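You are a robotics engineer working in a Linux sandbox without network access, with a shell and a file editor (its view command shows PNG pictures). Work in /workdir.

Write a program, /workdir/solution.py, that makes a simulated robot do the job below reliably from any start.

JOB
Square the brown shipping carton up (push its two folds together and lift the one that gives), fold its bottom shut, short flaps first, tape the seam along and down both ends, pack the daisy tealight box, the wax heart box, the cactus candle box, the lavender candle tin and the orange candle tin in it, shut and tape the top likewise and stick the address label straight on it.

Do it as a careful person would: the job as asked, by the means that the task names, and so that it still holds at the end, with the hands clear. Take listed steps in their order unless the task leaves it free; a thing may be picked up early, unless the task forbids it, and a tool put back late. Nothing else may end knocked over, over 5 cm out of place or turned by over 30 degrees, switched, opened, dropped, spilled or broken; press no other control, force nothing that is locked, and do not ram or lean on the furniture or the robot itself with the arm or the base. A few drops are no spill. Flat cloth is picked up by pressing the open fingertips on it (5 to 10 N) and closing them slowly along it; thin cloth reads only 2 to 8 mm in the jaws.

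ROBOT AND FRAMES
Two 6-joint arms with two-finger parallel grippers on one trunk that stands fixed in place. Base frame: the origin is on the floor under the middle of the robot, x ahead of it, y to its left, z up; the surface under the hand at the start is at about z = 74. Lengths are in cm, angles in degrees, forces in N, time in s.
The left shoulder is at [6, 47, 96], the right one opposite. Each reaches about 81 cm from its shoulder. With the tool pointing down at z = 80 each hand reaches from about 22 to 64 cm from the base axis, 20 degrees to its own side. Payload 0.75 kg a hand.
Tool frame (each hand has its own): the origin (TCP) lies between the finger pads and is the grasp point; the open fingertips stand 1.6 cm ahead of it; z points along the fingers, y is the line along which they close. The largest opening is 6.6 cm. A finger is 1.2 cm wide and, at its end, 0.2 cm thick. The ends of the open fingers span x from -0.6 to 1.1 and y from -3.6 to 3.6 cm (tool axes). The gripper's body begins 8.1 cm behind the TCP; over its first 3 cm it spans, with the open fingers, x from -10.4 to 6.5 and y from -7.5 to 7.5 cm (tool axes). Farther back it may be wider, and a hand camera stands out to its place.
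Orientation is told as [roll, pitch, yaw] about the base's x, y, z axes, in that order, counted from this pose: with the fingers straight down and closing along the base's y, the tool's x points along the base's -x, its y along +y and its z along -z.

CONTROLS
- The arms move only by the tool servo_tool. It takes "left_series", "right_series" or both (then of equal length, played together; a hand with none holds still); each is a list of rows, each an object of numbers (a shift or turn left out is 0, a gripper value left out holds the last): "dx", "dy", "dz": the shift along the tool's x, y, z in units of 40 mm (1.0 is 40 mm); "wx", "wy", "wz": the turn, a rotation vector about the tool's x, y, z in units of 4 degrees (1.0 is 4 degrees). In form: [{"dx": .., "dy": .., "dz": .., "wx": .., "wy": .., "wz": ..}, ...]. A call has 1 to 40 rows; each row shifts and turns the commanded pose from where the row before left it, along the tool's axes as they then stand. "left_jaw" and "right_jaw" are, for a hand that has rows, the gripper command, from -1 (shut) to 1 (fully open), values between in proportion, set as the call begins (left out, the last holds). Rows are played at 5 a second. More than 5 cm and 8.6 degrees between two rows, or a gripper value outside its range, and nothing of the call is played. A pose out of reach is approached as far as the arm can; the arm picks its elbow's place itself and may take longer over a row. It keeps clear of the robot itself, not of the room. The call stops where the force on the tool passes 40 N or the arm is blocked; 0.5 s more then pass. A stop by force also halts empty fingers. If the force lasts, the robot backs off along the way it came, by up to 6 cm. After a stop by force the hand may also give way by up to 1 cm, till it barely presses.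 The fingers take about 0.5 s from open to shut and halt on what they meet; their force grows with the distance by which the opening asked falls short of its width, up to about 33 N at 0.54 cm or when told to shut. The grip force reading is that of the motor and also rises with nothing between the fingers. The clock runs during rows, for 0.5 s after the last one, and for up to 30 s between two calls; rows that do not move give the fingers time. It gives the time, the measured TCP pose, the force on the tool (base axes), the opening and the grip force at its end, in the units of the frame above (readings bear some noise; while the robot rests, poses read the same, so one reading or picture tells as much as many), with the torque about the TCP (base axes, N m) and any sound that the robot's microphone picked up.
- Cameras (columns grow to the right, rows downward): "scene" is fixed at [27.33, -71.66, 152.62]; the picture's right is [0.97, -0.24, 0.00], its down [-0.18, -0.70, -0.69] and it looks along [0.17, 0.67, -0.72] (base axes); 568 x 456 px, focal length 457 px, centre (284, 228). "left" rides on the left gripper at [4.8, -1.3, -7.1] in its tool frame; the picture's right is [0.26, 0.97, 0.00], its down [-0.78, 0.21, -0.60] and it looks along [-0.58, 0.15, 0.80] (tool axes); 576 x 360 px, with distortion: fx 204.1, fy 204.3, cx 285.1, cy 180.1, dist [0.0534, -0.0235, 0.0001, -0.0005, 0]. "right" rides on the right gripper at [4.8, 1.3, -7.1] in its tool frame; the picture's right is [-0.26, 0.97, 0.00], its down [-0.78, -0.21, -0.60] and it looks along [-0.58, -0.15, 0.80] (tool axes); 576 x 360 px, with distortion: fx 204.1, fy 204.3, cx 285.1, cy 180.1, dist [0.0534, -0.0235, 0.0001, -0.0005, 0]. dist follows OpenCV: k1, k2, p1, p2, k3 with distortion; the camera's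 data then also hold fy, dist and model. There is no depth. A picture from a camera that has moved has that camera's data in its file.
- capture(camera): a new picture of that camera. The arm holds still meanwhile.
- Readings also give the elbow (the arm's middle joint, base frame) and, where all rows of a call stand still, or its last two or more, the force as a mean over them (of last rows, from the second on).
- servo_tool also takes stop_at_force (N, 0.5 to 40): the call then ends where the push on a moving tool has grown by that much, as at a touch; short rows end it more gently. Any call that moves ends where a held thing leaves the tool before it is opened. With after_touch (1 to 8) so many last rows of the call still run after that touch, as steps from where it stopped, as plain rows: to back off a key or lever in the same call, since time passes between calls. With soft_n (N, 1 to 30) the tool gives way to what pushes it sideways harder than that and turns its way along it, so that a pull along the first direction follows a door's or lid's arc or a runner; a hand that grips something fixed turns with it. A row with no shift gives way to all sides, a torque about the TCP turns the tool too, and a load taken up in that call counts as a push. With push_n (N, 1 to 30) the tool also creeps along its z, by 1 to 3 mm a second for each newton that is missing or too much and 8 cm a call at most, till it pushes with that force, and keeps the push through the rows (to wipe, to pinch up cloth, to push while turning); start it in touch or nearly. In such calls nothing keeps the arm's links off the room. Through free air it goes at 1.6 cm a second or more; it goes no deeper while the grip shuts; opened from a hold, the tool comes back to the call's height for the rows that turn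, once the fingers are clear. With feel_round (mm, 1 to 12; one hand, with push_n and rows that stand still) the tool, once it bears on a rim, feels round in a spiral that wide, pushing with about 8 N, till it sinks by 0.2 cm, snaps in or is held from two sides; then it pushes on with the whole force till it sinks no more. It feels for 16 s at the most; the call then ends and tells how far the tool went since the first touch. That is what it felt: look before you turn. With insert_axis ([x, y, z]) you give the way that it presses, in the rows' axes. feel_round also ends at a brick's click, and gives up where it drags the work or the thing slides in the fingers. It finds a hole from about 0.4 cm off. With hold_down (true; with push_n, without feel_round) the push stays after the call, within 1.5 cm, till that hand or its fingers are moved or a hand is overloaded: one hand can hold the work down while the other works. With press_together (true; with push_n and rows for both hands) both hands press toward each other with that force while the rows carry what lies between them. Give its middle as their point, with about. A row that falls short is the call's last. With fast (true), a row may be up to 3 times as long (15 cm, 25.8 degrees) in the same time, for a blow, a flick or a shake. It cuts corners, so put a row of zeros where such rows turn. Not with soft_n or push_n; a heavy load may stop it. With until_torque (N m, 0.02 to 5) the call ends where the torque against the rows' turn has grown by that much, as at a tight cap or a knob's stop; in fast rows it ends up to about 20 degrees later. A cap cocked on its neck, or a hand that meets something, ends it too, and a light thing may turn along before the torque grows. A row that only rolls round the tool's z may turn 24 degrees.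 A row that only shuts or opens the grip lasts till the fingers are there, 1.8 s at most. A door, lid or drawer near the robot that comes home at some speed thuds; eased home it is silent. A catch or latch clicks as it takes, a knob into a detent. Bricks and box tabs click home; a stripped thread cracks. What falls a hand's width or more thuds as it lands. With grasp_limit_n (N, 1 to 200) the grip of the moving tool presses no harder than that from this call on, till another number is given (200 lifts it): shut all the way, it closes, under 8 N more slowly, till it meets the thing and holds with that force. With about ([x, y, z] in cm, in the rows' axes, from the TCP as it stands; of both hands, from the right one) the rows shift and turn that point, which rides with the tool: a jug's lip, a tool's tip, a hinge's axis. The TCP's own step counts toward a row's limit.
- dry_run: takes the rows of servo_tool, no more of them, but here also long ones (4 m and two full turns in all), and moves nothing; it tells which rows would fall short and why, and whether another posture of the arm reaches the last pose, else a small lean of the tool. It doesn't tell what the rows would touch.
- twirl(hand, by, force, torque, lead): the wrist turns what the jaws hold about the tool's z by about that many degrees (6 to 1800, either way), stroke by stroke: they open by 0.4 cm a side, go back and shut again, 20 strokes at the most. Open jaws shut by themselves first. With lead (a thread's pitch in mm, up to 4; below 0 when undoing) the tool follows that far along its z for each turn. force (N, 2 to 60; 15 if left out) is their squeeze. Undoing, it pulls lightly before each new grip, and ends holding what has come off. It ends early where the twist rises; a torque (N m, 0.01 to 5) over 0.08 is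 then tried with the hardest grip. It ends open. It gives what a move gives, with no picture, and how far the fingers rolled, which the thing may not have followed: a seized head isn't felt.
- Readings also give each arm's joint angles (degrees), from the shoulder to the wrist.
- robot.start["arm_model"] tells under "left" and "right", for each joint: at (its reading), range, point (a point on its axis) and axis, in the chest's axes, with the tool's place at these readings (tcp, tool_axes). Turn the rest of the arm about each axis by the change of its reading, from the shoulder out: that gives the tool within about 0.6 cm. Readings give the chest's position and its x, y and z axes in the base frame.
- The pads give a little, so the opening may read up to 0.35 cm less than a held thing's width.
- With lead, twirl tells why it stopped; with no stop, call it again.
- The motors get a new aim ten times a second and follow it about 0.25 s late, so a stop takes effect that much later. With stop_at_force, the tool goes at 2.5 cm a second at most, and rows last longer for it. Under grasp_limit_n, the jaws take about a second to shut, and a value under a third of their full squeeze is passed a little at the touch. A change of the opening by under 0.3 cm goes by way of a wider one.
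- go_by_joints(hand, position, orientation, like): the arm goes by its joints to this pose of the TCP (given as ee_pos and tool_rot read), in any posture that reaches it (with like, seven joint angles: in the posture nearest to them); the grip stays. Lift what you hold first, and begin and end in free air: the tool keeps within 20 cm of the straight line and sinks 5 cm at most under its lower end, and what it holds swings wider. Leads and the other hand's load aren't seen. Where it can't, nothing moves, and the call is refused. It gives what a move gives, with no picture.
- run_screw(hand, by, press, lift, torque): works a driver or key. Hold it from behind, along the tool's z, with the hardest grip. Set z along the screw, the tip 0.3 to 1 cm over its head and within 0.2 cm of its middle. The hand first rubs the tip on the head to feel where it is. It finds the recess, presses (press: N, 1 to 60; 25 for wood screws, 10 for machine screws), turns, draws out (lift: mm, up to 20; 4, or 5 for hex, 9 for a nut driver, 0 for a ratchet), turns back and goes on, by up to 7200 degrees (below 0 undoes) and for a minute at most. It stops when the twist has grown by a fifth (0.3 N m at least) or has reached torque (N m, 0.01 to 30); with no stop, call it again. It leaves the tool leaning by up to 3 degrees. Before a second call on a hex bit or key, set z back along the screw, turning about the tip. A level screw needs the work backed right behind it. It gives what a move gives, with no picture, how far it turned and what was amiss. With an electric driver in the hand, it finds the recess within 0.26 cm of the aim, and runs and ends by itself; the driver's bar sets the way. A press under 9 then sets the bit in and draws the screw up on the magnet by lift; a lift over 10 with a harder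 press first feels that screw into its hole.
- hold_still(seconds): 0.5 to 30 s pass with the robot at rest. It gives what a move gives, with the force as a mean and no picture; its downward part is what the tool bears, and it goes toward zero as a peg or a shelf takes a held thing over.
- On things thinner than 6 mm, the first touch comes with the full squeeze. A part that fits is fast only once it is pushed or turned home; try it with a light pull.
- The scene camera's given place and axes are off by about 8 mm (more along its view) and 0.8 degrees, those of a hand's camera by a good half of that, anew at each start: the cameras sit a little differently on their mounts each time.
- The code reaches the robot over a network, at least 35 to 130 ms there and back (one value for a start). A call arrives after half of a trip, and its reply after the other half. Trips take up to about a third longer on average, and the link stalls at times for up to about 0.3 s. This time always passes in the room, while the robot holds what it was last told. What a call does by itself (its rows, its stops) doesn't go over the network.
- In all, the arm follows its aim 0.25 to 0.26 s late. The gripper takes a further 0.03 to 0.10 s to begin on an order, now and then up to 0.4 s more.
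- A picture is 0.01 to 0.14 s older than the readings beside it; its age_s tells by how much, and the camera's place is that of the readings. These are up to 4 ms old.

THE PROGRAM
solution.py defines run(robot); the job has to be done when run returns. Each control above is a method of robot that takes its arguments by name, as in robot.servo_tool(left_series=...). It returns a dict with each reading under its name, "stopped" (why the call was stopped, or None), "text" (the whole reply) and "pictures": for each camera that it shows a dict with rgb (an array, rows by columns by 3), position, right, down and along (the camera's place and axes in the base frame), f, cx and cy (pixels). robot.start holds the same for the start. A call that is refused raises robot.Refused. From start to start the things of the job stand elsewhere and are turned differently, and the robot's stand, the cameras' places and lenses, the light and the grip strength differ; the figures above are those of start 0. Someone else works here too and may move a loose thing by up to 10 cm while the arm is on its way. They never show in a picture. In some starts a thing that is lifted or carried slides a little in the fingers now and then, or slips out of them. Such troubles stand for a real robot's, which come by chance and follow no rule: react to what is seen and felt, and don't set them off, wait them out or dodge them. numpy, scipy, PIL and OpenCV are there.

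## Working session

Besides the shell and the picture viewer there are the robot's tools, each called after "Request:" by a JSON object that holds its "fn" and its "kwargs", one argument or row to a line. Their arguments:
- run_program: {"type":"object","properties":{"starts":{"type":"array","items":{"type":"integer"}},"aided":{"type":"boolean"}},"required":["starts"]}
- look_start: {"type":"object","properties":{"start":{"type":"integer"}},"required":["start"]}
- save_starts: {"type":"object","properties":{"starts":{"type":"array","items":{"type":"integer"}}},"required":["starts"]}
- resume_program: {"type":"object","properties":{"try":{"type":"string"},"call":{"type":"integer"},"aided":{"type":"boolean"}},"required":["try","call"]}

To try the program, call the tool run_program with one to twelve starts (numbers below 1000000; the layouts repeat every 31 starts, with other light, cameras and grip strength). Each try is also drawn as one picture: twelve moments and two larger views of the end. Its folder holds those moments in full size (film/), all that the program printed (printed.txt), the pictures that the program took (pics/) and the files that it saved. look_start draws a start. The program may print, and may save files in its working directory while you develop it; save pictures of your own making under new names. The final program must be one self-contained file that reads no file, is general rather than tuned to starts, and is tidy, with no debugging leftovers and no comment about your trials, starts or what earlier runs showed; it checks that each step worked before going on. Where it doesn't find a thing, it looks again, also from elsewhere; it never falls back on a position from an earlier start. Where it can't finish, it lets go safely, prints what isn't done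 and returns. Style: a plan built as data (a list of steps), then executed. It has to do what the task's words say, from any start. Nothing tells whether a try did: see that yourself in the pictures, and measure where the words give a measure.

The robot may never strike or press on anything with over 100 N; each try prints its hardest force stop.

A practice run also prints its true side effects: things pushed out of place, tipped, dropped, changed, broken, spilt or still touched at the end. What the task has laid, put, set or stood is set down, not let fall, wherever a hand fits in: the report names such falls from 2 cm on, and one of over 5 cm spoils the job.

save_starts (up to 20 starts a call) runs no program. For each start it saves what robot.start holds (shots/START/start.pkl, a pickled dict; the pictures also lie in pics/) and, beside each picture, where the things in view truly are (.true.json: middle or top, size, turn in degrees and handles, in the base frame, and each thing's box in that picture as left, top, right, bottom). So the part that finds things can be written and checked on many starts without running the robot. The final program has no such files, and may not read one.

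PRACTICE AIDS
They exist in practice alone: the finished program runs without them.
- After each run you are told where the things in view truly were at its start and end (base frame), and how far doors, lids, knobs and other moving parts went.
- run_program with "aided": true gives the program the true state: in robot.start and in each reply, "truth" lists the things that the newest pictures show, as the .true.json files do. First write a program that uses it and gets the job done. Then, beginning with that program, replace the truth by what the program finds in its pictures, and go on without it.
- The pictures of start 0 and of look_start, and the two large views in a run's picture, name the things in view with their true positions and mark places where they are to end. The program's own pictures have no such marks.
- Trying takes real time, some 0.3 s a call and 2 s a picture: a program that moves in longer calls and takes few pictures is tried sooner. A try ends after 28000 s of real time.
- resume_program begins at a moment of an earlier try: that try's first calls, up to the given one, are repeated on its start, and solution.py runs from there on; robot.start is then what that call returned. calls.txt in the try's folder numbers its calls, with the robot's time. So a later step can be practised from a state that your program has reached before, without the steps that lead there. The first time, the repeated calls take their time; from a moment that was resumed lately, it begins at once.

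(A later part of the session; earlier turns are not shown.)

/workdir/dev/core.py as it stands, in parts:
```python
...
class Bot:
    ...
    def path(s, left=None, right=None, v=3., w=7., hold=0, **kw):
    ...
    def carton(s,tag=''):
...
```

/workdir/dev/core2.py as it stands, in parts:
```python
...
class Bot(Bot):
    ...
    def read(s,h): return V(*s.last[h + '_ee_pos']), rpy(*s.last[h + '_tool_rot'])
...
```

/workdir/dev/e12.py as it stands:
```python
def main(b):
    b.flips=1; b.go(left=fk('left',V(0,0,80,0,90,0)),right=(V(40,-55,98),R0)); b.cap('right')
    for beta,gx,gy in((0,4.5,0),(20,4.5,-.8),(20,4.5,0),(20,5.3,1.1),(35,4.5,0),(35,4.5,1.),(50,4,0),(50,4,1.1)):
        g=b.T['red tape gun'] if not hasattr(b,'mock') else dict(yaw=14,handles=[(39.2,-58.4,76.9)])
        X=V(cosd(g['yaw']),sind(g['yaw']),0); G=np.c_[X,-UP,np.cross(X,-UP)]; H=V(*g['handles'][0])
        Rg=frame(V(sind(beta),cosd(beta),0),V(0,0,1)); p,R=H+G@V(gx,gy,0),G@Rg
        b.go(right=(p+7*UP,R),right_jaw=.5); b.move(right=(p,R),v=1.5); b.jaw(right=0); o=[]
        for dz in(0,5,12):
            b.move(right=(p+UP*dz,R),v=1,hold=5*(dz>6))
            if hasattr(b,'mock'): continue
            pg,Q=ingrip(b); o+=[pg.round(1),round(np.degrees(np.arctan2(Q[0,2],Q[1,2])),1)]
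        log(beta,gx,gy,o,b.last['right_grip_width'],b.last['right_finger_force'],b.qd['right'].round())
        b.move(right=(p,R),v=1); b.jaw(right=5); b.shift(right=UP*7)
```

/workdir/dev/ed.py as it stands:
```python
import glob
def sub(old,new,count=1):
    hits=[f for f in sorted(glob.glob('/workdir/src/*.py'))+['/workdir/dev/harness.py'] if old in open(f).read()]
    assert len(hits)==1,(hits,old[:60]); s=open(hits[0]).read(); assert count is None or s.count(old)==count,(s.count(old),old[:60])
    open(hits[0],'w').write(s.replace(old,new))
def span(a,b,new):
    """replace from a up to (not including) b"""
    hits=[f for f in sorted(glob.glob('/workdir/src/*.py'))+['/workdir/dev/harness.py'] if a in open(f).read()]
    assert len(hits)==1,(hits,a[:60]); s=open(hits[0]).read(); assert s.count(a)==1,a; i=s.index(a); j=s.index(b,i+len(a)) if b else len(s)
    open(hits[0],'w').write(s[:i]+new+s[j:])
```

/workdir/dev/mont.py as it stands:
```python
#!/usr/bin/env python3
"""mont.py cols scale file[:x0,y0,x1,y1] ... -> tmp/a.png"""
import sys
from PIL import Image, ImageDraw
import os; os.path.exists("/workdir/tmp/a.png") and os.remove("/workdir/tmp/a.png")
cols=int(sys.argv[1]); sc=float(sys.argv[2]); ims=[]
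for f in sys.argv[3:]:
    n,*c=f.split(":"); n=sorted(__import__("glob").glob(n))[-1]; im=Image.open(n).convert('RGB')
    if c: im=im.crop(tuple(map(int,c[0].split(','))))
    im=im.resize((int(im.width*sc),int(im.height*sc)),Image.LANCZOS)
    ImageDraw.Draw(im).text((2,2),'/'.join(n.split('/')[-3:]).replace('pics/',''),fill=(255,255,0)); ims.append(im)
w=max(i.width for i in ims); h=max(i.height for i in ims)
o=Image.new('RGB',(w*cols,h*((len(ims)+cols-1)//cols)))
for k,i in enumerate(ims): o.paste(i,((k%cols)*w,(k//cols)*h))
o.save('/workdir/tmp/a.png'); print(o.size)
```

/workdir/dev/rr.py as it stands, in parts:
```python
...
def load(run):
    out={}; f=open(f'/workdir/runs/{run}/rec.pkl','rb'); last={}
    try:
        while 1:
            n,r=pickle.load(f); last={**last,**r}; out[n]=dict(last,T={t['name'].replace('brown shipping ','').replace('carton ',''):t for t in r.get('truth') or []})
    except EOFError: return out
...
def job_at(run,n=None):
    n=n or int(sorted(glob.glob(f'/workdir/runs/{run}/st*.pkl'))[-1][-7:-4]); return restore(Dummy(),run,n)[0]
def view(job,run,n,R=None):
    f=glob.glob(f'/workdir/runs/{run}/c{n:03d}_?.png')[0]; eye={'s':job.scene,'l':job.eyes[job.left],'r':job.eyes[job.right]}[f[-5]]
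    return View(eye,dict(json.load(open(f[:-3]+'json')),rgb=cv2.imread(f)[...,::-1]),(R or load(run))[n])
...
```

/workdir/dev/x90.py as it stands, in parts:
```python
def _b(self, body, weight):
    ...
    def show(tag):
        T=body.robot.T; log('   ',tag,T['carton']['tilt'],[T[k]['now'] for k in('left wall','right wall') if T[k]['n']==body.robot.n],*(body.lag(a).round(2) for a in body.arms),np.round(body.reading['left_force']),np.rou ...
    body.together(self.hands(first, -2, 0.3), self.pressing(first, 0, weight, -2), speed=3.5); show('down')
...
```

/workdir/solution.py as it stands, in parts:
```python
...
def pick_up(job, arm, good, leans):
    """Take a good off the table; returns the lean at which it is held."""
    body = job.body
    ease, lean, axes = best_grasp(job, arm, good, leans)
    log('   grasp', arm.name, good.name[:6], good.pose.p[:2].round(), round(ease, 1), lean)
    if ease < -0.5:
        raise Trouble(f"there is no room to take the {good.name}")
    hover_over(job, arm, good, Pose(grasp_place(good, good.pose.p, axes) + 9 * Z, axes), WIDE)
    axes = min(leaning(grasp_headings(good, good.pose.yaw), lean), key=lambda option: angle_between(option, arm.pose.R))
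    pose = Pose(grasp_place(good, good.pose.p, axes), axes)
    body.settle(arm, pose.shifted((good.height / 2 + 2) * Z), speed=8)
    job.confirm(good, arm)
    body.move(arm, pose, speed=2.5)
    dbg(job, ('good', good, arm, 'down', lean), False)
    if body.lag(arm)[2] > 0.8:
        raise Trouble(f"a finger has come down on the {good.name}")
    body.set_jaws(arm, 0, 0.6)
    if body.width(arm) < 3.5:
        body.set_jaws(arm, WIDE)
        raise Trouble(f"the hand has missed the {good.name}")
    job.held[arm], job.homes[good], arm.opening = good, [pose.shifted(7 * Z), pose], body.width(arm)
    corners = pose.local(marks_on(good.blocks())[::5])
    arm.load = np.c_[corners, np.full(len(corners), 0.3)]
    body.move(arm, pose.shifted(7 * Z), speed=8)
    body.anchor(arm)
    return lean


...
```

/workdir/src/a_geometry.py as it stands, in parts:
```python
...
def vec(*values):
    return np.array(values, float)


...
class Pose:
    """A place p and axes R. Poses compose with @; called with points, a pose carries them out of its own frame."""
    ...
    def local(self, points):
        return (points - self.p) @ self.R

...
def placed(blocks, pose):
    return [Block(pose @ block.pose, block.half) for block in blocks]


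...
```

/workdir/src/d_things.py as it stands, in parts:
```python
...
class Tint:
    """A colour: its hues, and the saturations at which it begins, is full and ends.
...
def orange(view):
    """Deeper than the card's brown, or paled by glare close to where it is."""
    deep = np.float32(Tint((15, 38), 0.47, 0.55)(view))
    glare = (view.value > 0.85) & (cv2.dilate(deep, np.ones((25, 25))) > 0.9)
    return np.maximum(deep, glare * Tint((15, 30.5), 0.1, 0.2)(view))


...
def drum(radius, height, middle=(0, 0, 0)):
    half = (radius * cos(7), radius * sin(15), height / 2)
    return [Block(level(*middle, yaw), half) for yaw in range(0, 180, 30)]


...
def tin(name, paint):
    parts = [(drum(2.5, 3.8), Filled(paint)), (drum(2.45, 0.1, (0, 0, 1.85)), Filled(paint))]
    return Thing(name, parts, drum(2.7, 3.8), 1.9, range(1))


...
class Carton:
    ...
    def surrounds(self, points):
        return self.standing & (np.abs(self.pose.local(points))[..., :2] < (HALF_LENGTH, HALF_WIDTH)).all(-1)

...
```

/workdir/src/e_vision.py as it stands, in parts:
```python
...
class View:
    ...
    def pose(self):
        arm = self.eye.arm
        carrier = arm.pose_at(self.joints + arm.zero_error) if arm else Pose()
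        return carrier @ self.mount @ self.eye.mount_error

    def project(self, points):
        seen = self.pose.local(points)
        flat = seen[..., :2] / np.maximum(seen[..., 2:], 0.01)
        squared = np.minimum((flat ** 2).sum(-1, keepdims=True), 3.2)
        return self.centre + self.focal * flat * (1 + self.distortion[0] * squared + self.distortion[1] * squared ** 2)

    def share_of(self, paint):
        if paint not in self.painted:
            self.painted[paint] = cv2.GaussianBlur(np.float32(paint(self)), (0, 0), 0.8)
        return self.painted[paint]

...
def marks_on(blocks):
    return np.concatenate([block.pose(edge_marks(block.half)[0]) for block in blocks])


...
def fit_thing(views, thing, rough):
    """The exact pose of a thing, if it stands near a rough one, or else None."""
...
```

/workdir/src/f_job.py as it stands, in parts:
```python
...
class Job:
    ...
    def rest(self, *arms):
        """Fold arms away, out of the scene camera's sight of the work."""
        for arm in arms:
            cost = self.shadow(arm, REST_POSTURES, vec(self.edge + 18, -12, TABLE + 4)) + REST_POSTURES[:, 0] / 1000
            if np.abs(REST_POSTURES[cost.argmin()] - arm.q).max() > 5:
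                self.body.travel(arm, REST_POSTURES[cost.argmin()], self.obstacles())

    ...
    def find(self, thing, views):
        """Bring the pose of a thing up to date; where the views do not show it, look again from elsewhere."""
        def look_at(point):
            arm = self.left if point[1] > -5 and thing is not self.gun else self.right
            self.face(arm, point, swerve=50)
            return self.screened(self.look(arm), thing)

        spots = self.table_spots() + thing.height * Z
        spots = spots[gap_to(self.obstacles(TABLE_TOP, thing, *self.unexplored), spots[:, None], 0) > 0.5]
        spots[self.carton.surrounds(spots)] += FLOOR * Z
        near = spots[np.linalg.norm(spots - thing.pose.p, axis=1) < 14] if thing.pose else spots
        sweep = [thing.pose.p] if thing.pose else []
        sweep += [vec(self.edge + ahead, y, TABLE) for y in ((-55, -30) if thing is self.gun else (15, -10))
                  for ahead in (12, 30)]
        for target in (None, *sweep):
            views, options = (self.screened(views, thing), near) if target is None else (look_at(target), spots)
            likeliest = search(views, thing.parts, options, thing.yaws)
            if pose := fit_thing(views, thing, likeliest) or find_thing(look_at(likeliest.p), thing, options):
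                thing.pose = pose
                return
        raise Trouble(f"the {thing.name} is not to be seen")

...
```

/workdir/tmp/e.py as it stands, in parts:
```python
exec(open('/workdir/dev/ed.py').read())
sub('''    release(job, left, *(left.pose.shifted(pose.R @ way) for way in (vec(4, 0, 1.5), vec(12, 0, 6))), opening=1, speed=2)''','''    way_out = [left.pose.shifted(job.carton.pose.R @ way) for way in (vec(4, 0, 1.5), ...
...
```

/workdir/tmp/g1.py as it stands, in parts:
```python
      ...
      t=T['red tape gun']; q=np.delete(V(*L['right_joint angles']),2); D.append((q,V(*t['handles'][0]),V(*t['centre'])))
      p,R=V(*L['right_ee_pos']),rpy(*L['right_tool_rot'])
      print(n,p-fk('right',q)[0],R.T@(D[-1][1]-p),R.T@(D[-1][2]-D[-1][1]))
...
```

View /workdir/tmp/a.png

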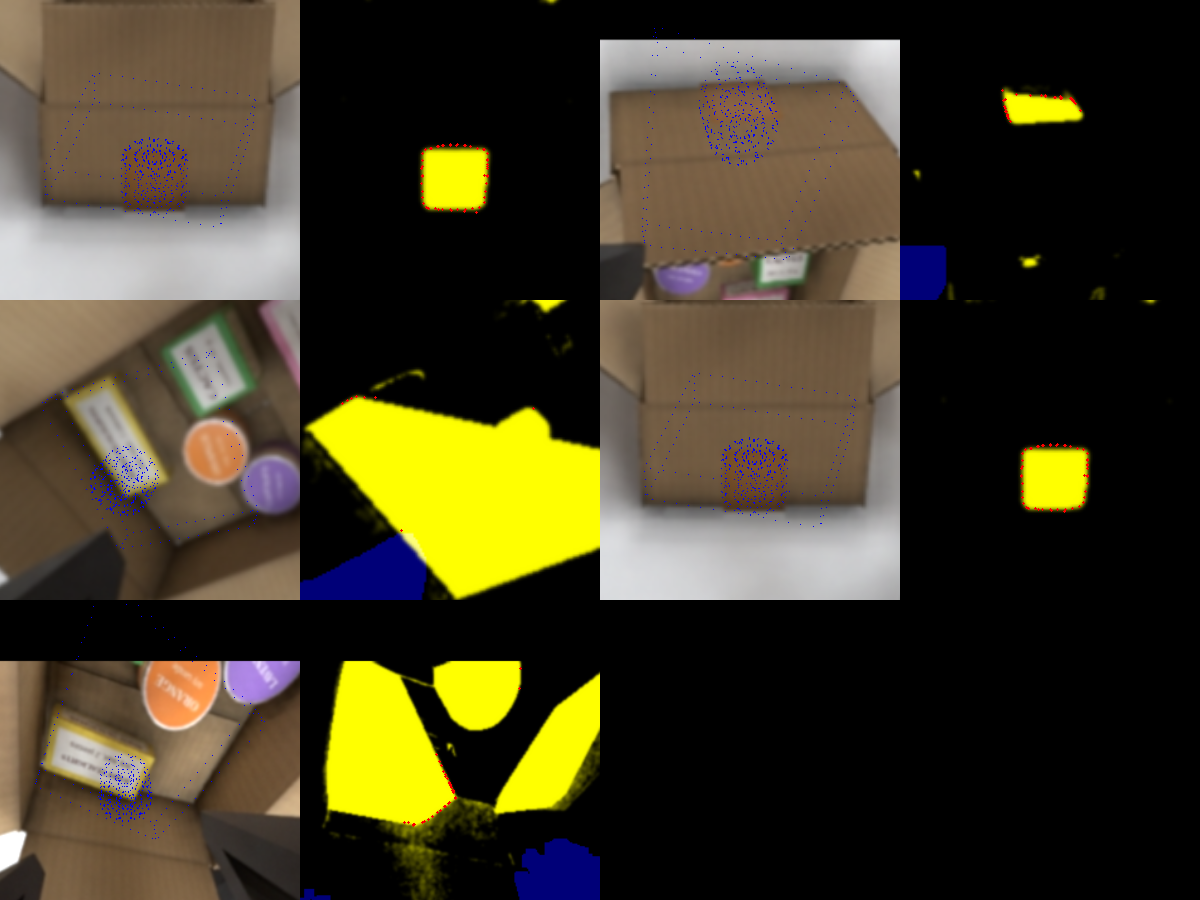

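```bash
cd /workdir && cat > dev/e14.py <<'E'
exec(open('/workdir/dev/rr.py').read())
log=lambda *a:None
top=[];side=[];rest=[]
runs=[os.path.basename(d) for p in('082','084','087','092') for d in sorted(glob.glob(f'/workdir/runs/{p}_*'))]
for run in runs:
    R=load(run); sts=sorted(int(f[-7:-4]) for f in glob.glob(f'/workdir/runs/{run}/st*.pkl'))
    job=job_at(run,sts[1])
    ns=[int(os.path.basename(f)[1:4]) for f in sorted(glob.glob(f'/workdir/runs/{run}/c???_?.png'))]
    ns=[n for n in ns if n>sts[0] and 'orange candle tin' in R[n]['T']]
    for n in ns[::4]:
        v=view(job,run,n,R); c=vec(*R[n]['T']['orange candle tin']['centre']); hsv=np.dstack([v.hue,v.saturation,v.value])
        m=np.zeros(v.hue.shape,np.uint8)
        if v.pose.local(c)[2]>5:
            P=v.project(marks_on(placed(drum(3.6,5.5),Pose(c)))); cv2.fillConvexPoly(m,cv2.convexHull(np.int32(np.clip(P,-2000,2000))),1)
        k=(v.hue>12)&(v.hue<42)&(v.saturation>.1)&(v.value>.2)
        a=hsv[k&(m>0)]; b=hsv[k&(m==0)]
        top.append(a[::max(1,len(a)//300)]); rest.append(b[::40])
pickle.dump((np.concatenate(top),np.concatenate(rest)),open('/workdir/tmp/or.pkl','wb'))
E
time python3 dev/e14.py && python3 - <<'E'
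import pickle,numpy as np,cv2
a,b=pickle.load(open('/workdir/tmp/or.pkl','rb')); print(len(a),len(b))
def H(d,i,j,r): 
    h=np.histogram2d(d[:,j],d[:,i],bins=100,range=r[::-1])[0]; return np.uint8(np.clip(np.log1p(h)/np.log1p(h.max())*255,0,255))
ims=[]
for i,j,r,f in((1,2,((0,1),(0,1.3)),lambda d:d),(0,2,((12,42),(0,1.3)),lambda d:d[d[:,1]>.47]),(0,1,((12,42),(0,1)),lambda d:d)):
    im=cv2.resize(np.dstack([H(f(b),i,j,r),H(f(b),i,j,r),H(f(a),i,j,r)]),(420,420),interpolation=0)
    for t in np.arange(0,1,.1):
        cv2.putText(im,f'{r[0][0]+t*(r[0][1]-r[0][0]):.2g}',(int(t*420),415),0,.35,(255,255,255)); cv2.putText(im,f'{r[1][0]+t*(r[1][1]-r[1][0]):.2f}',(0,int(t*420)),0,.35,(255,255,255))
    ims.append(im)
cv2.imwrite('/workdir/tmp/a.png',np.hstack(ims))
E
```

```text
333898 1527569
real	0m36.528s
user	0m33.405s
sys	0m2.677s
```

View /workdir/tmp/a.png

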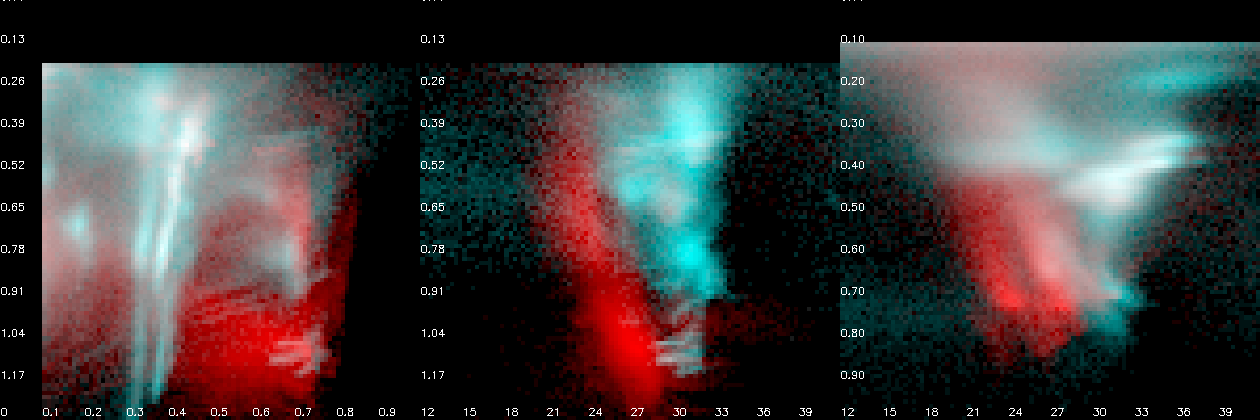

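```bash
cd /workdir && cat > dev/e15.py <<'E'
exec(open('/workdir/dev/rr.py').read())
last=[]
def log(*a): last[:]=a
def mk(a,b,c,lo=.47,hi=.55):
    def orange(view):
        deep = np.float32(Tint((15, 38), lo, hi)(view) * ((view.value > c) | (view.hue < a + b * view.value)))
        glare = (view.value > 0.85) & (cv2.dilate(deep, np.ones((25, 25))) > 0.9)
        return np.maximum(deep, glare * Tint((15, 30.5), 0.1, 0.2)(view))
    return orange
def mk2(a,b,c):
    def orange(view):
        sunlit = Tint((15, 38), 0.45, 0.52)(view) * (view.value > c)
        deep = np.float32(np.maximum(sunlit, Tint((15, 38), 0.5, 0.6)(view) * (view.hue < a + b * view.value)))
        glare = (view.value > 0.85) & (cv2.dilate(deep, np.ones((25, 25))) > 0.9)
        return np.maximum(deep, glare * Tint((15, 30.5), 0.1, 0.2)(view))
    return orange
things=[tin('o',p) for p in(orange,mk(19.5,10,.92),mk(21,10,.9),mk2(20.5,10,.9))]
out=[]
runs=[os.path.basename(d) for p in('082','084','087','092') for d in sorted(glob.glob(f'/workdir/runs/{p}_*'))][int(sys.argv[1])::2]
for run in runs:
    R=load(run); sts=sorted(int(f[-7:-4]) for f in glob.glob(f'/workdir/runs/{run}/st*.pkl'))
    job=job_at(run,sts[1])
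    ns=[int(os.path.basename(f)[1:4]) for f in sorted(glob.glob(f'/workdir/runs/{run}/c???_?.png'))]
    ns=[n for n in ns if n>sts[0] and 'orange candle tin' in R[n]['T']]
    for k,n in enumerate(ns):
        c=vec(*R[n]['T']['orange candle tin']['centre']); inside=c[1]<-10
        if c[2]>77.5 or (k%5 and not inside and n>sts[1]): continue
        v=view(job,run,n,R); P=v.project(c)
        if not(30<P[0]<540 and 30<P[1]<330): continue
        m=np.zeros(v.hue.shape,np.uint8); P=v.project(marks_on(placed(drum(3.6,5.5),Pose(c)))); cv2.fillConvexPoly(m,cv2.convexHull(np.int32(np.clip(P,-2000,2000))),1)
        row=[]
        for t in things:
            p=fit_thing([v],t,Pose(c)); row.append((bool(p),last[-2],last[-1],(v.share_of(t.parts[0][1])[m==0]>.5).sum()))
        out.append((run,n,inside,v.eye.name,row))
pickle.dump(out,open(f'/workdir/tmp/or{sys.argv[1]}.pkl','wb'))
E
(python3 dev/e15.py 0 & python3 dev/e15.py 1; wait) && python3 - <<'E'
import pickle,numpy as np
np.set_printoptions(precision=2,suppress=True)
o=pickle.load(open('/workdir/tmp/or0.pkl','rb'))+pickle.load(open('/workdir/tmp/or1.pkl','rb'))
for ins in(0,1):
  for eye in('scene','left','right'):
    a=np.array([r[4] for r in o if r[2]==ins and r[3]==eye],float)
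    if len(a): print(ins,eye,len(a),'found',a[...,0].mean(0),'matched',a[...,1].mean(0),'false area',a[...,3].mean(0).round())
E
```

```text
0 scene 349 found [0.68 0.66 0.66 0.66] matched [0.6  0.59 0.59 0.59] false area [4976.  749. 1854. 1226.]
0 left 206 found [0.75 0.75 0.76 0.74] matched [0.75 0.76 0.75 0.76] false area [1100.   78.  223.  137.]
0 right 142 found [0.35 0.34 0.34 0.33] matched [0.39 0.38 0.39 0.38] false area [5050.  266.  593.  353.]
1 scene 284 found [0.46 0.46 0.52 0.48] matched [0.42 0.41 0.45 0.43] false area [4370.  680. 1542.  971.]
1 left 185 found [0.42 0.32 0.39 0.37] matched [0.38 0.33 0.35 0.35] false area [2798.   80.  224.   91.]
1 right 151 found [0.57 0.61 0.62 0.59] matched [0.54 0.52 0.55 0.52] false area [6242.  423.  787.  547.]
```

```bash
cd /workdir && python3 - <<'E'
exec(open('/workdir/dev/ed.py').read())
span('''    """Deeper than the card's brown, or paled''','''    glare = (view.value''','''    """Deeper than the card's brown and, in shade, redder than card and tape; or paled by glare close to that."""
    deep = np.float32(Tint((15, 38), 0.47, 0.55)(view) * ((view.value > 0.9) | (view.hue < 20.5 + 10 * view.value)))
''')
sub("spots[:, None], 0) > 0.5]","spots[:, None], 0) > 1.5]")
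sub('''    if ease < -0.5:
        return False
    high,''','''    if ease < -0.5 or not job.carton.surrounds(points[0]):
        return False
    high,''')
exec(open('/workdir/dev/rr.py').read())
R=load('092_start105')
for n in range(134,146):
    r=R[n]; print(n,r['sent'][0]==n,r.get('stopped'),r['right_ee_pos'],r['right_force'],r['right_grip_width'])
print(R[144]['sent'])
E
ls runs/092_start105 | grep "^c1[34]"; python3 dev/mont.py 2 1 runs/092_start105/c141_s.png runs/092_start105/c143_r.png
```

```text
134 False None [43.11, -51.95, 79.85] [3.9, -0.7, -0.7] 5.0
135 True None [43.12, -51.78, 75.99] [-7.3, 0.6, 5.8] 5.0
136 True None [43.22, -51.82, 75.94] [-6.1, 0.1, 5.7] 2.18
137 True None [42.56, -52.02, 85.35] [10.4, 0.6, -10.9] 2.2
138 True None [42.49, -52.0, 85.49] [7.0, 0.9, -12.2] 2.17
139 True None [42.54, -51.97, 85.56] [7.0, -0.2, -10.4] 2.2
140 True None [63.22, -40.74, 96.52] [-18.8, 3.7, -4.4] 2.2
141 False None [63.22, -40.74, 96.52] [-18.8, 3.7, -4.4] 2.2
142 False None [63.22, -40.74, 96.52] [-18.8, 3.7, -4.4] 2.2
143 False None [63.22, -40.74, 96.52] [-18.8, 3.7, -4.4] 2.2
144 True stopped in row 3 (right hand): the force on the tool passed its limit at 40 N (the readings are from after the stop); the commanded pose is now the measured one [62.43, -40.81, 91.77] [-12.7, 2.6, -4.7] 2.2
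145 True None [56.68, -35.33, 113.82] [11.4, -1.3, -2.8] 2.2
(144, {'right_series': [{'dx': -0.04292484032310284, 'dy': 0.3048626135750645, 'dz': -0.21570614986223546, 'wx': 0.030824500781238863, 'wy': -0.9480285362298488, 'wz': -0.20652161327171556}, {'dx': 0.15102118057583525, 'dy': -0.09520014577173264, 'dz': 0.062104413107039846, 'wx': -0.2368047594730007, 'wy': -0.645028544542388, 'wz': 0.22307988547762164}, {'dx': 0.15136791090389323, 'dy': -0.09714915374746624, 'dz': 0.053991052222528424, 'wx': -0.23777954454669079, 'wy': -0.6470208530408614, 'wz': 0.2242511258430689}]})
c131_r.json
c131_r.png
c134_r.json
c134_r.png
c141_s.json
c141_s.png
c142_l.json
c142_l.png
c143_r.json
c143_r.png
c147_s.json
c147_s.png
(1152, 456)
```

View /workdir/tmp/a.png

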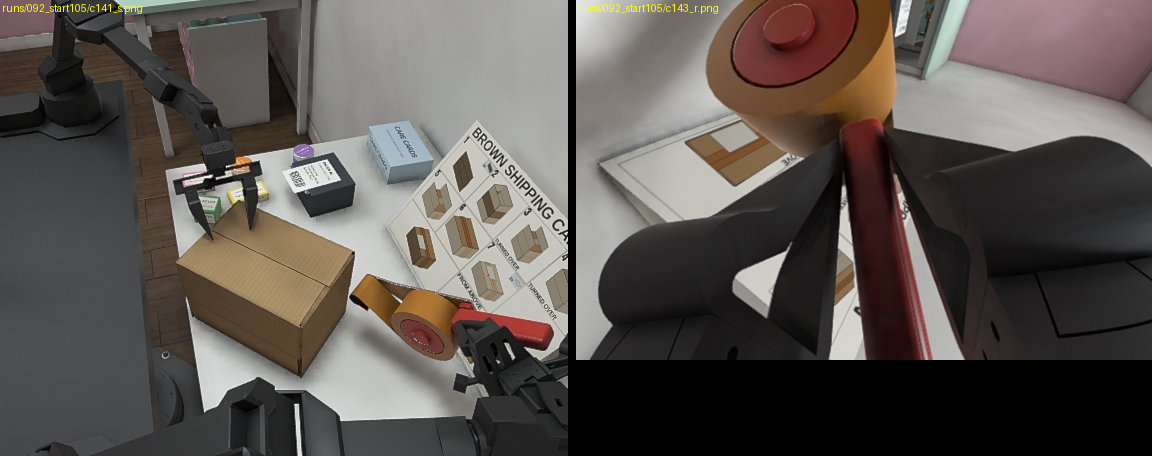

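```bash
cd /workdir && dev/sp 092_start108 570 590 | cut -c1-170; python3 - <<'E'
import re
t=open('/workdir/runs/092_start108/calls.txt').read().split('\n')
print('\n'.join(l[:200] for l in t[574:582]))
E
cat dev/ends.py; python3 dev/ends.py 092
```

```text
#570 tape [1.2 5.2 0 -15 9 0.7 0] est [0.8 -0.9 6.4] -14 true [1 0.9 6.5] -16 rips 1 
#571 tape [4.4 5.2 0 -15 9 0.7 0] est [4 -0.8 6.4] -14 true [3.9 0.7 6.3] -15 rips 1 
#572 tape [7.6 5.2 0 -15 9 0.7 0] est [7.1 -0.8 6.4] -14 true [7.1 0.8 6.4] -15 rips 1 
#573 tape [10.6 5.2 0 -15 9 0.7 0] est [10.1 -0.7 6.4] -14 true [10.1 0.7 6.4] -15 rips 1 
#575 tape [12.6 1.9 90 66 0 0 0] est [13.6 -2.1 2.9] 66 true [13.3 -0.3 2.5] 65 rips 0 
#576 tape [12.4 1.9 90 66 5 0 0] est [12.6 -1.7 3.2] 68 true [13.3 0.1 1.5] 61 rips 1 
 TEXT 577 ['heard: rip, snap, rip']
#577 tape [12.4 1.2 90 65 6.5 0.7 0] est [12 -1.7 2.3] 67 true [13.4 0.9 -0.2] 58 rips 2 SNAP 
#578 far wall d=[-0.4 0.4 -0] dyaw=-1 tilt 90 lW 90 rW 90 B:?,90,?,? T:90,90,90,90 lag [0.2 -0.3 -0.1] [1 -0.6 0.5]
 state d=[-0.4 0.4 -0] dyaw=-1 tilt 90 lW 90 rW 90 B:?,90,?,? T:90,90,90,90
== mark 580 t=1173.3 cpu=62 next 22: put the tape gun back
 find tape g [37.2 -53.7] 11 [0.08 0.06 0.38] 0.97 1.0
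 state d=[-0.4 0.4 -0] dyaw=-1 tilt 90 lW 90 rW 90 B:?,90,?,? T:90,90,90,90
== mark 586 t=1189.8 cpu=63 next 23: check the top's tape
 carton 0 [40.6 -16.9] 132 0 [90 90 90 90] 0.06 0.84
 taped [0.07 0.05 0.04 0.04]
 state d=[-0.5 0.4 -0] dyaw=-1 tilt 90 lW 90 rW 90 B:?,?,?,? T:90,90,90,90
575 1164.2 s servo_tool
576 1165.4 s servo_tool
577 1166.2 s servo_tool
578 1166.2 s capture
579 1170.9 s servo_tool
580 1173.3 s servo_tool
581 1181.8 s servo_tool
582 1185.0 s servo_tool
"""ends.py runprefix... : rectified end walls and top at the top's tape check (1 cm grid ticks)"""
exec(open('/workdir/dev/rr.py').read())
import re
ims=[]
for pre in sys.argv[1:]:
  for d in sorted(glob.glob(f'/workdir/runs/{pre}*')):
    run=os.path.basename(d); m=re.findall(r'mark (\d+) .* next 24',open(d+'/log.txt').read())
    if not m: continue
    n=int(m[-1]); job=job_at(run,n); R=load(run); P=job.carton.pose; row=[]
    for k,side in((n,-1),(n-1,1)):
        v=view(job,run,k,R); im=cv2.imread(glob.glob(f'{d}/c{k:03d}_?.png')[0]); S=14
        zz,yy=np.mgrid[6.2:-6:-1/S,-6:6:1/S]
        px=v.project(P(np.stack([zz*0+side*END,yy,zz],-1).reshape(-1,3))).reshape(*zz.shape,2).astype('f4')
        o=cv2.remap(im,px[...,0],px[...,1],1); o=np.uint8(np.clip(o*(150/np.median(o[...,2])),0,255))
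        for i in range(11): cv2.line(o,(0,S+i*S),(10 if i%5 else 25,S+i*S),(255,255,255))
        row.append(o)
    o=np.hstack(row); cv2.putText(o,run,(100,12),0,.45,(0,255,255)); ims.append(o)
sheet(ims,4)
```

View /workdir/tmp/a.png

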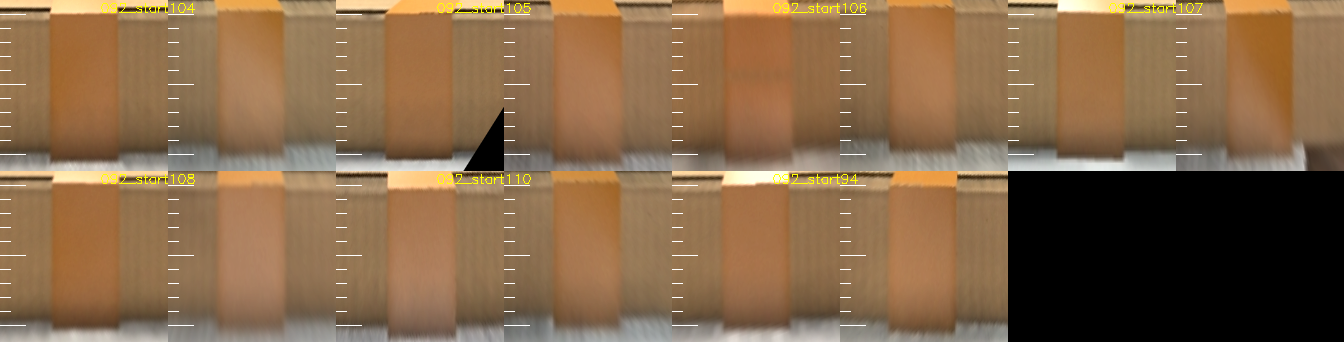

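```bash
cd /workdir && dev/b TRIES=3
```

```text
(no output)
```

Request:
{"fn": "run_program", "kwargs": {
  "starts": [109,111,112,113,114,115,117,118,119,120],
  "aided": true
}}

```text
start 109: the program ran to its end; ended at 1044 s after 558 calls; force stops 0; side effects: none; picture: runs/093_start109/film.png
truly, at the start (base frame, cm): brown shipping carton middle [43.1, -10.6, 74.2], turned -102.0 degrees; daisy tealight box middle [43.9, 22.5, 75.2], turned -90.0 degrees; brown shipping carton inside top [38.8, -9.7, 82.8], turned -102.0 degrees; wax heart box middle [33.4, 26.7, 75.3], turned 156.0 degrees; cactus candle box middle [30.9, 10.1, 76.0], turned 18.0 degrees; lavender candle tin middle [41.1, 10.5, 75.9], turned -111.0 degrees; orange candle tin middle [56.0, 25.2, 75.9], turned -103.0 degrees; address label middle [59.6, 12.0, 81.5], turned -98.0 degrees; brown shipping carton front bottom flap middle [34.0, -8.6, 74.2], turned to 0.0 degrees (shut 90.0, open 0.0); brown shipping carton left bottom flap middle [35.1, -5.3, 74.9], turned to 0.0 degrees (shut 90.0, open 0.0); brown shipping carton back bottom flap middle [30.4, -25.3, 75.2], turned to 0.0 degrees (shut 90.0, open 0.0); brown shipping carton left wall middle [43.9, -7.1, 74.9], turned to 2.0 degrees (shut 90.0, open 0.0); brown shipping carton back wall middle [39.6, -27.2, 75.2], turned to 178.0 degrees (shut 90.0, open 0.0); brown shipping carton left top flap middle [52.7, -9.0, 74.9], turned to 0.0 degrees (shut 90.0, open 0.0); brown shipping carton front top flap middle [52.3, -12.5, 74.2], turned to 0.0 degrees (shut 90.0, open 0.0); brown shipping carton back top flap middle [48.8, -29.1, 75.2], turned to 0.0 degrees (shut 90.0, open 0.0)
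truly, at the end (base frame, cm): brown shipping carton middle [48.8, -18.0, 79.2], turned -77.0 degrees; wax heart box middle [33.4, 26.7, 75.3], turned 156.0 degrees; cactus candle box middle [30.9, 10.1, 76.0], turned 18.0 degrees; lavender candle tin middle [41.1, 10.5, 75.9], turned -111.0 degrees; orange candle tin middle [56.0, 25.2, 75.9], turned -103.0 degrees; address label middle [59.6, 12.0, 81.5], turned -98.0 degrees; label feeder middle [62.2, 11.6, 77.7], turned -98.0 degrees; brown shipping carton left top flap middle [37.7, -8.4, 88.2], turned to 0.0 degrees (shut 90.0, open 0.0); brown shipping carton left wall middle [37.7, -8.4, 79.2], turned to 87.8 degrees (shut 90.0, open 0.0); brown shipping carton front top flap middle [52.1, -17.2, 87.1], turned to -49.9 degrees (shut 90.0, open 0.0); brown shipping carton right top flap middle [43.2, -32.1, 88.2], turned to 0.1 degrees (shut 90.0, open 0.0); red tape gun middle [52.3, -52.5, 76.9], turned 15.0 degrees; brown shipping carton right wall middle [43.2, -32.1, 79.2], turned to 87.8 degrees (shut 90.0, open 0.0); brown shipping carton back top flap middle [28.8, -23.3, 87.0], turned to -51.5 degrees (shut 90.0, open 0.0); care cards box middle [82.8, 19.0, 77.0], turned -92.0 degrees; tissue paper box middle [44.8, -86.0, 76.5], turned -92.0 degrees
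truly, parts that move: brown shipping carton front bottom flap turns from 90 (shut) to 0 (open) degrees: 0 at the start, 0 to 90.4 on the way, 90.2 at the end; brown shipping carton left bottom flap turns from 90 (shut) to 0 (open) degrees: 0 at the start, 0 to 147.8 on the way, 89.9 at the end; brown shipping carton back bottom flap turns from 90 (shut) to 0 (open) degrees: 0 at the start, 0 to 90.3 on the way, 90.1 at the end; brown shipping carton left wall turns from 90 (shut) to 0 (open) degrees: 2 at the start, 2 to 135 on the way, 87.8 at the end; brown shipping carton back wall turns from 90 (shut) to 0 (open) degrees: 178 at the start, 45 to 178 on the way, 92.2 at the end; brown shipping carton left top flap turns from 90 (shut) to 0 (open) degrees: 0 at the start, 0 to 0 on the way, 0 at the end; brown shipping carton front top flap turns from 90 (shut) to 0 (open) degrees: 0 at the start, -88.8 to 5.8 on the way, -49.9 at the end; brown shipping carton back top flap turns from 90 (shut) to 0 (open) degrees: 0 at the start, -91.4 to 2.5 on the way, -51.5 at the end

start 111: the program ran to its end; ended at 1116 s after 596 calls; force stops 0; side effects: none; picture: runs/093_start111/film.png
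truly, at the start (base frame, cm): brown shipping carton middle [39.7, -12.4, 74.2], turned -82.0 degrees; daisy tealight box middle [39.8, 20.1, 75.2], turned -25.0 degrees; brown shipping carton inside top [35.3, -13.1, 82.8], turned -82.0 degrees; wax heart box middle [28.7, 15.2, 75.3], turned -85.0 degrees; cactus candle box middle [30.0, 6.1, 76.0], turned -100.0 degrees; lavender candle tin middle [43.9, 6.1, 75.9], turned 92.0 degrees; orange candle tin middle [54.2, 25.0, 75.9], turned -9.0 degrees; address label middle [53.0, 10.6, 81.5], turned -80.0 degrees; brown shipping carton left bottom flap middle [30.3, -10.3, 74.9], turned to 0.0 degrees (shut 90.0, open 0.0); brown shipping carton front bottom flap middle [30.5, -13.8, 74.2], turned to 0.0 degrees (shut 90.0, open 0.0); brown shipping carton left wall middle [39.2, -9.0, 74.9], turned to 2.0 degrees (shut 90.0, open 0.0); label feeder middle [55.6, 11.0, 77.7], turned -80.0 degrees; brown shipping carton left top flap middle [48.1, -7.7, 74.9], turned to 0.0 degrees (shut 90.0, open 0.0); brown shipping carton back bottom flap middle [33.0, -30.6, 75.2], turned to 0.0 degrees (shut 90.0, open 0.0); brown shipping carton front top flap middle [49.0, -11.1, 74.2], turned to 0.0 degrees (shut 90.0, open 0.0); brown shipping carton back wall middle [42.2, -29.3, 75.2], turned to 178.0 degrees (shut 90.0, open 0.0)
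truly, at the end (base frame, cm): brown shipping carton middle [48.5, -18.0, 79.2], turned -76.0 degrees; daisy tealight box middle [41.5, -10.6, 75.9], turned -173.0 degrees; brown shipping carton inside top [40.1, -20.0, 74.8], turned -76.0 degrees; wax heart box middle [28.7, 15.2, 75.3], turned -85.0 degrees; cactus candle box middle [30.0, 6.1, 76.0], turned -100.0 degrees; lavender candle tin middle [34.6, 15.3, 75.9], turned -73.0 degrees; orange candle tin middle [54.2, 25.0, 75.9], turned -9.0 degrees; address label middle [53.0, 10.6, 81.5], turned -80.0 degrees; label feeder middle [55.6, 11.0, 77.7], turned -80.0 degrees; red tape gun middle [42.5, -60.1, 76.9], turned -5.0 degrees; brown shipping carton left top flap middle [37.3, -8.5, 88.2], turned to 0.0 degrees (shut 90.0, open 0.0); brown shipping carton left wall middle [37.3, -8.5, 79.2], turned to 87.7 degrees (shut 90.0, open 0.0); brown shipping carton right top flap middle [43.0, -32.2, 88.2], turned to -0.0 degrees (shut 90.0, open 0.0); care cards box middle [77.8, 14.0, 77.0], turned -92.0 degrees; brown shipping carton front top flap middle [51.6, -17.2, 87.2], turned to -47.5 degrees (shut 90.0, open 0.0); brown shipping carton right wall middle [43.0, -32.2, 79.2], turned to 87.7 degrees (shut 90.0, open 0.0)
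truly, parts that move: brown shipping carton left bottom flap turns from 90 (shut) to 0 (open) degrees: 0 at the start, 0 to 147.1 on the way, 89.8 at the end; brown shipping carton front bottom flap turns from 90 (shut) to 0 (open) degrees: 0 at the start, 0 to 90.3 on the way, 90.1 at the end; brown shipping carton left wall turns from 90 (shut) to 0 (open) degrees: 2 at the start, 2 to 135 on the way, 87.7 at the end; brown shipping carton left top flap turns from 90 (shut) to 0 (open) degrees: 0 at the start, 0 to 0 on the way, 0 at the end; brown shipping carton back bottom flap turns from 90 (shut) to 0 (open) degrees: 0 at the start, 0 to 90.4 on the way, 90.1 at the end; brown shipping carton front top flap turns from 90 (shut) to 0 (open) degrees: 0 at the start, -84.5 to 6 on the way, -47.5 at the end; brown shipping carton back wall turns from 90 (shut) to 0 (open) degrees: 178 at the start, 45 to 178 on the way, 92.3 at the end; brown shipping carton right bottom flap turns from 90 (shut) to 0 (open) degrees: -0 at the start, -0 to 154.9 on the way, 89.9 at the end

start 112: the program ran to its end; ended at 1099 s after 587 calls; force stops 0; side effects: none; picture: runs/093_start112/film.png
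truly, at the start (base frame, cm): brown shipping carton middle [44.5, -8.2, 74.2], turned -85.0 degrees; daisy tealight box middle [43.9, 28.3, 75.2], turned -94.0 degrees; brown shipping carton inside top [40.1, -8.6, 82.8], turned -85.0 degrees; wax heart box middle [34.9, 22.8, 75.3], turned -31.0 degrees; cactus candle box middle [38.5, 12.0, 76.0], turned 35.0 degrees; lavender candle tin middle [50.1, 14.1, 75.9], turned 69.0 degrees; orange candle tin middle [52.2, 28.8, 75.9], turned -87.0 degrees; address label middle [61.6, 16.9, 81.5], turned -94.0 degrees; brown shipping carton left bottom flap middle [35.3, -5.4, 74.9], turned to 0.0 degrees (shut 90.0, open 0.0); brown shipping carton front bottom flap middle [35.1, -9.0, 74.2], turned to 0.0 degrees (shut 90.0, open 0.0); brown shipping carton left wall middle [44.2, -4.7, 74.9], turned to 2.0 degrees (shut 90.0, open 0.0); brown shipping carton back bottom flap middle [36.5, -25.9, 75.2], turned to 0.0 degrees (shut 90.0, open 0.0); brown shipping carton left top flap middle [53.2, -4.0, 74.9], turned to 0.0 degrees (shut 90.0, open 0.0); brown shipping carton back wall middle [45.9, -25.1, 75.2], turned to 178.0 degrees (shut 90.0, open 0.0); brown shipping carton front top flap middle [53.9, -7.5, 74.2], turned to 0.0 degrees (shut 90.0, open 0.0); brown shipping carton right bottom flap middle [37.2, -29.4, 74.5], turned to -0.0 degrees (shut 90.0, open 0.0)
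truly, at the end (base frame, cm): brown shipping carton middle [48.9, -19.3, 79.2], turned -77.0 degrees; daisy tealight box middle [41.2, -11.8, 75.9], turned -169.0 degrees; brown shipping carton inside top [40.5, -21.2, 74.8], turned -77.0 degrees; wax heart box middle [34.9, 22.8, 75.3], turned -31.0 degrees; cactus candle box middle [60.2, 31.2, 76.0], turned 105.0 degrees; lavender candle tin middle [50.1, 14.1, 75.9], turned 69.0 degrees; orange candle tin middle [52.2, 28.8, 75.9], turned -87.0 degrees; address label middle [61.6, 16.9, 81.5], turned -94.0 degrees; label feeder middle [64.2, 16.7, 77.7], turned -94.0 degrees; brown shipping carton right top flap middle [43.2, -33.3, 88.2], turned to 0.0 degrees (shut 90.0, open 0.0); brown shipping carton right wall middle [43.2, -33.3, 79.2], turned to 88.1 degrees (shut 90.0, open 0.0); red tape gun middle [53.2, -46.0, 76.9], turned -17.0 degrees; brown shipping carton left top flap middle [37.9, -9.5, 88.2], turned to 0.0 degrees (shut 90.0, open 0.0); brown shipping carton back top flap middle [28.8, -24.3, 87.0], turned to -51.0 degrees (shut 90.0, open 0.0); tissue paper box middle [49.8, -81.0, 76.5], turned -92.0 degrees; brown shipping carton left wall middle [37.9, -9.5, 79.2], turned to 88.1 degrees (shut 90.0, open 0.0)
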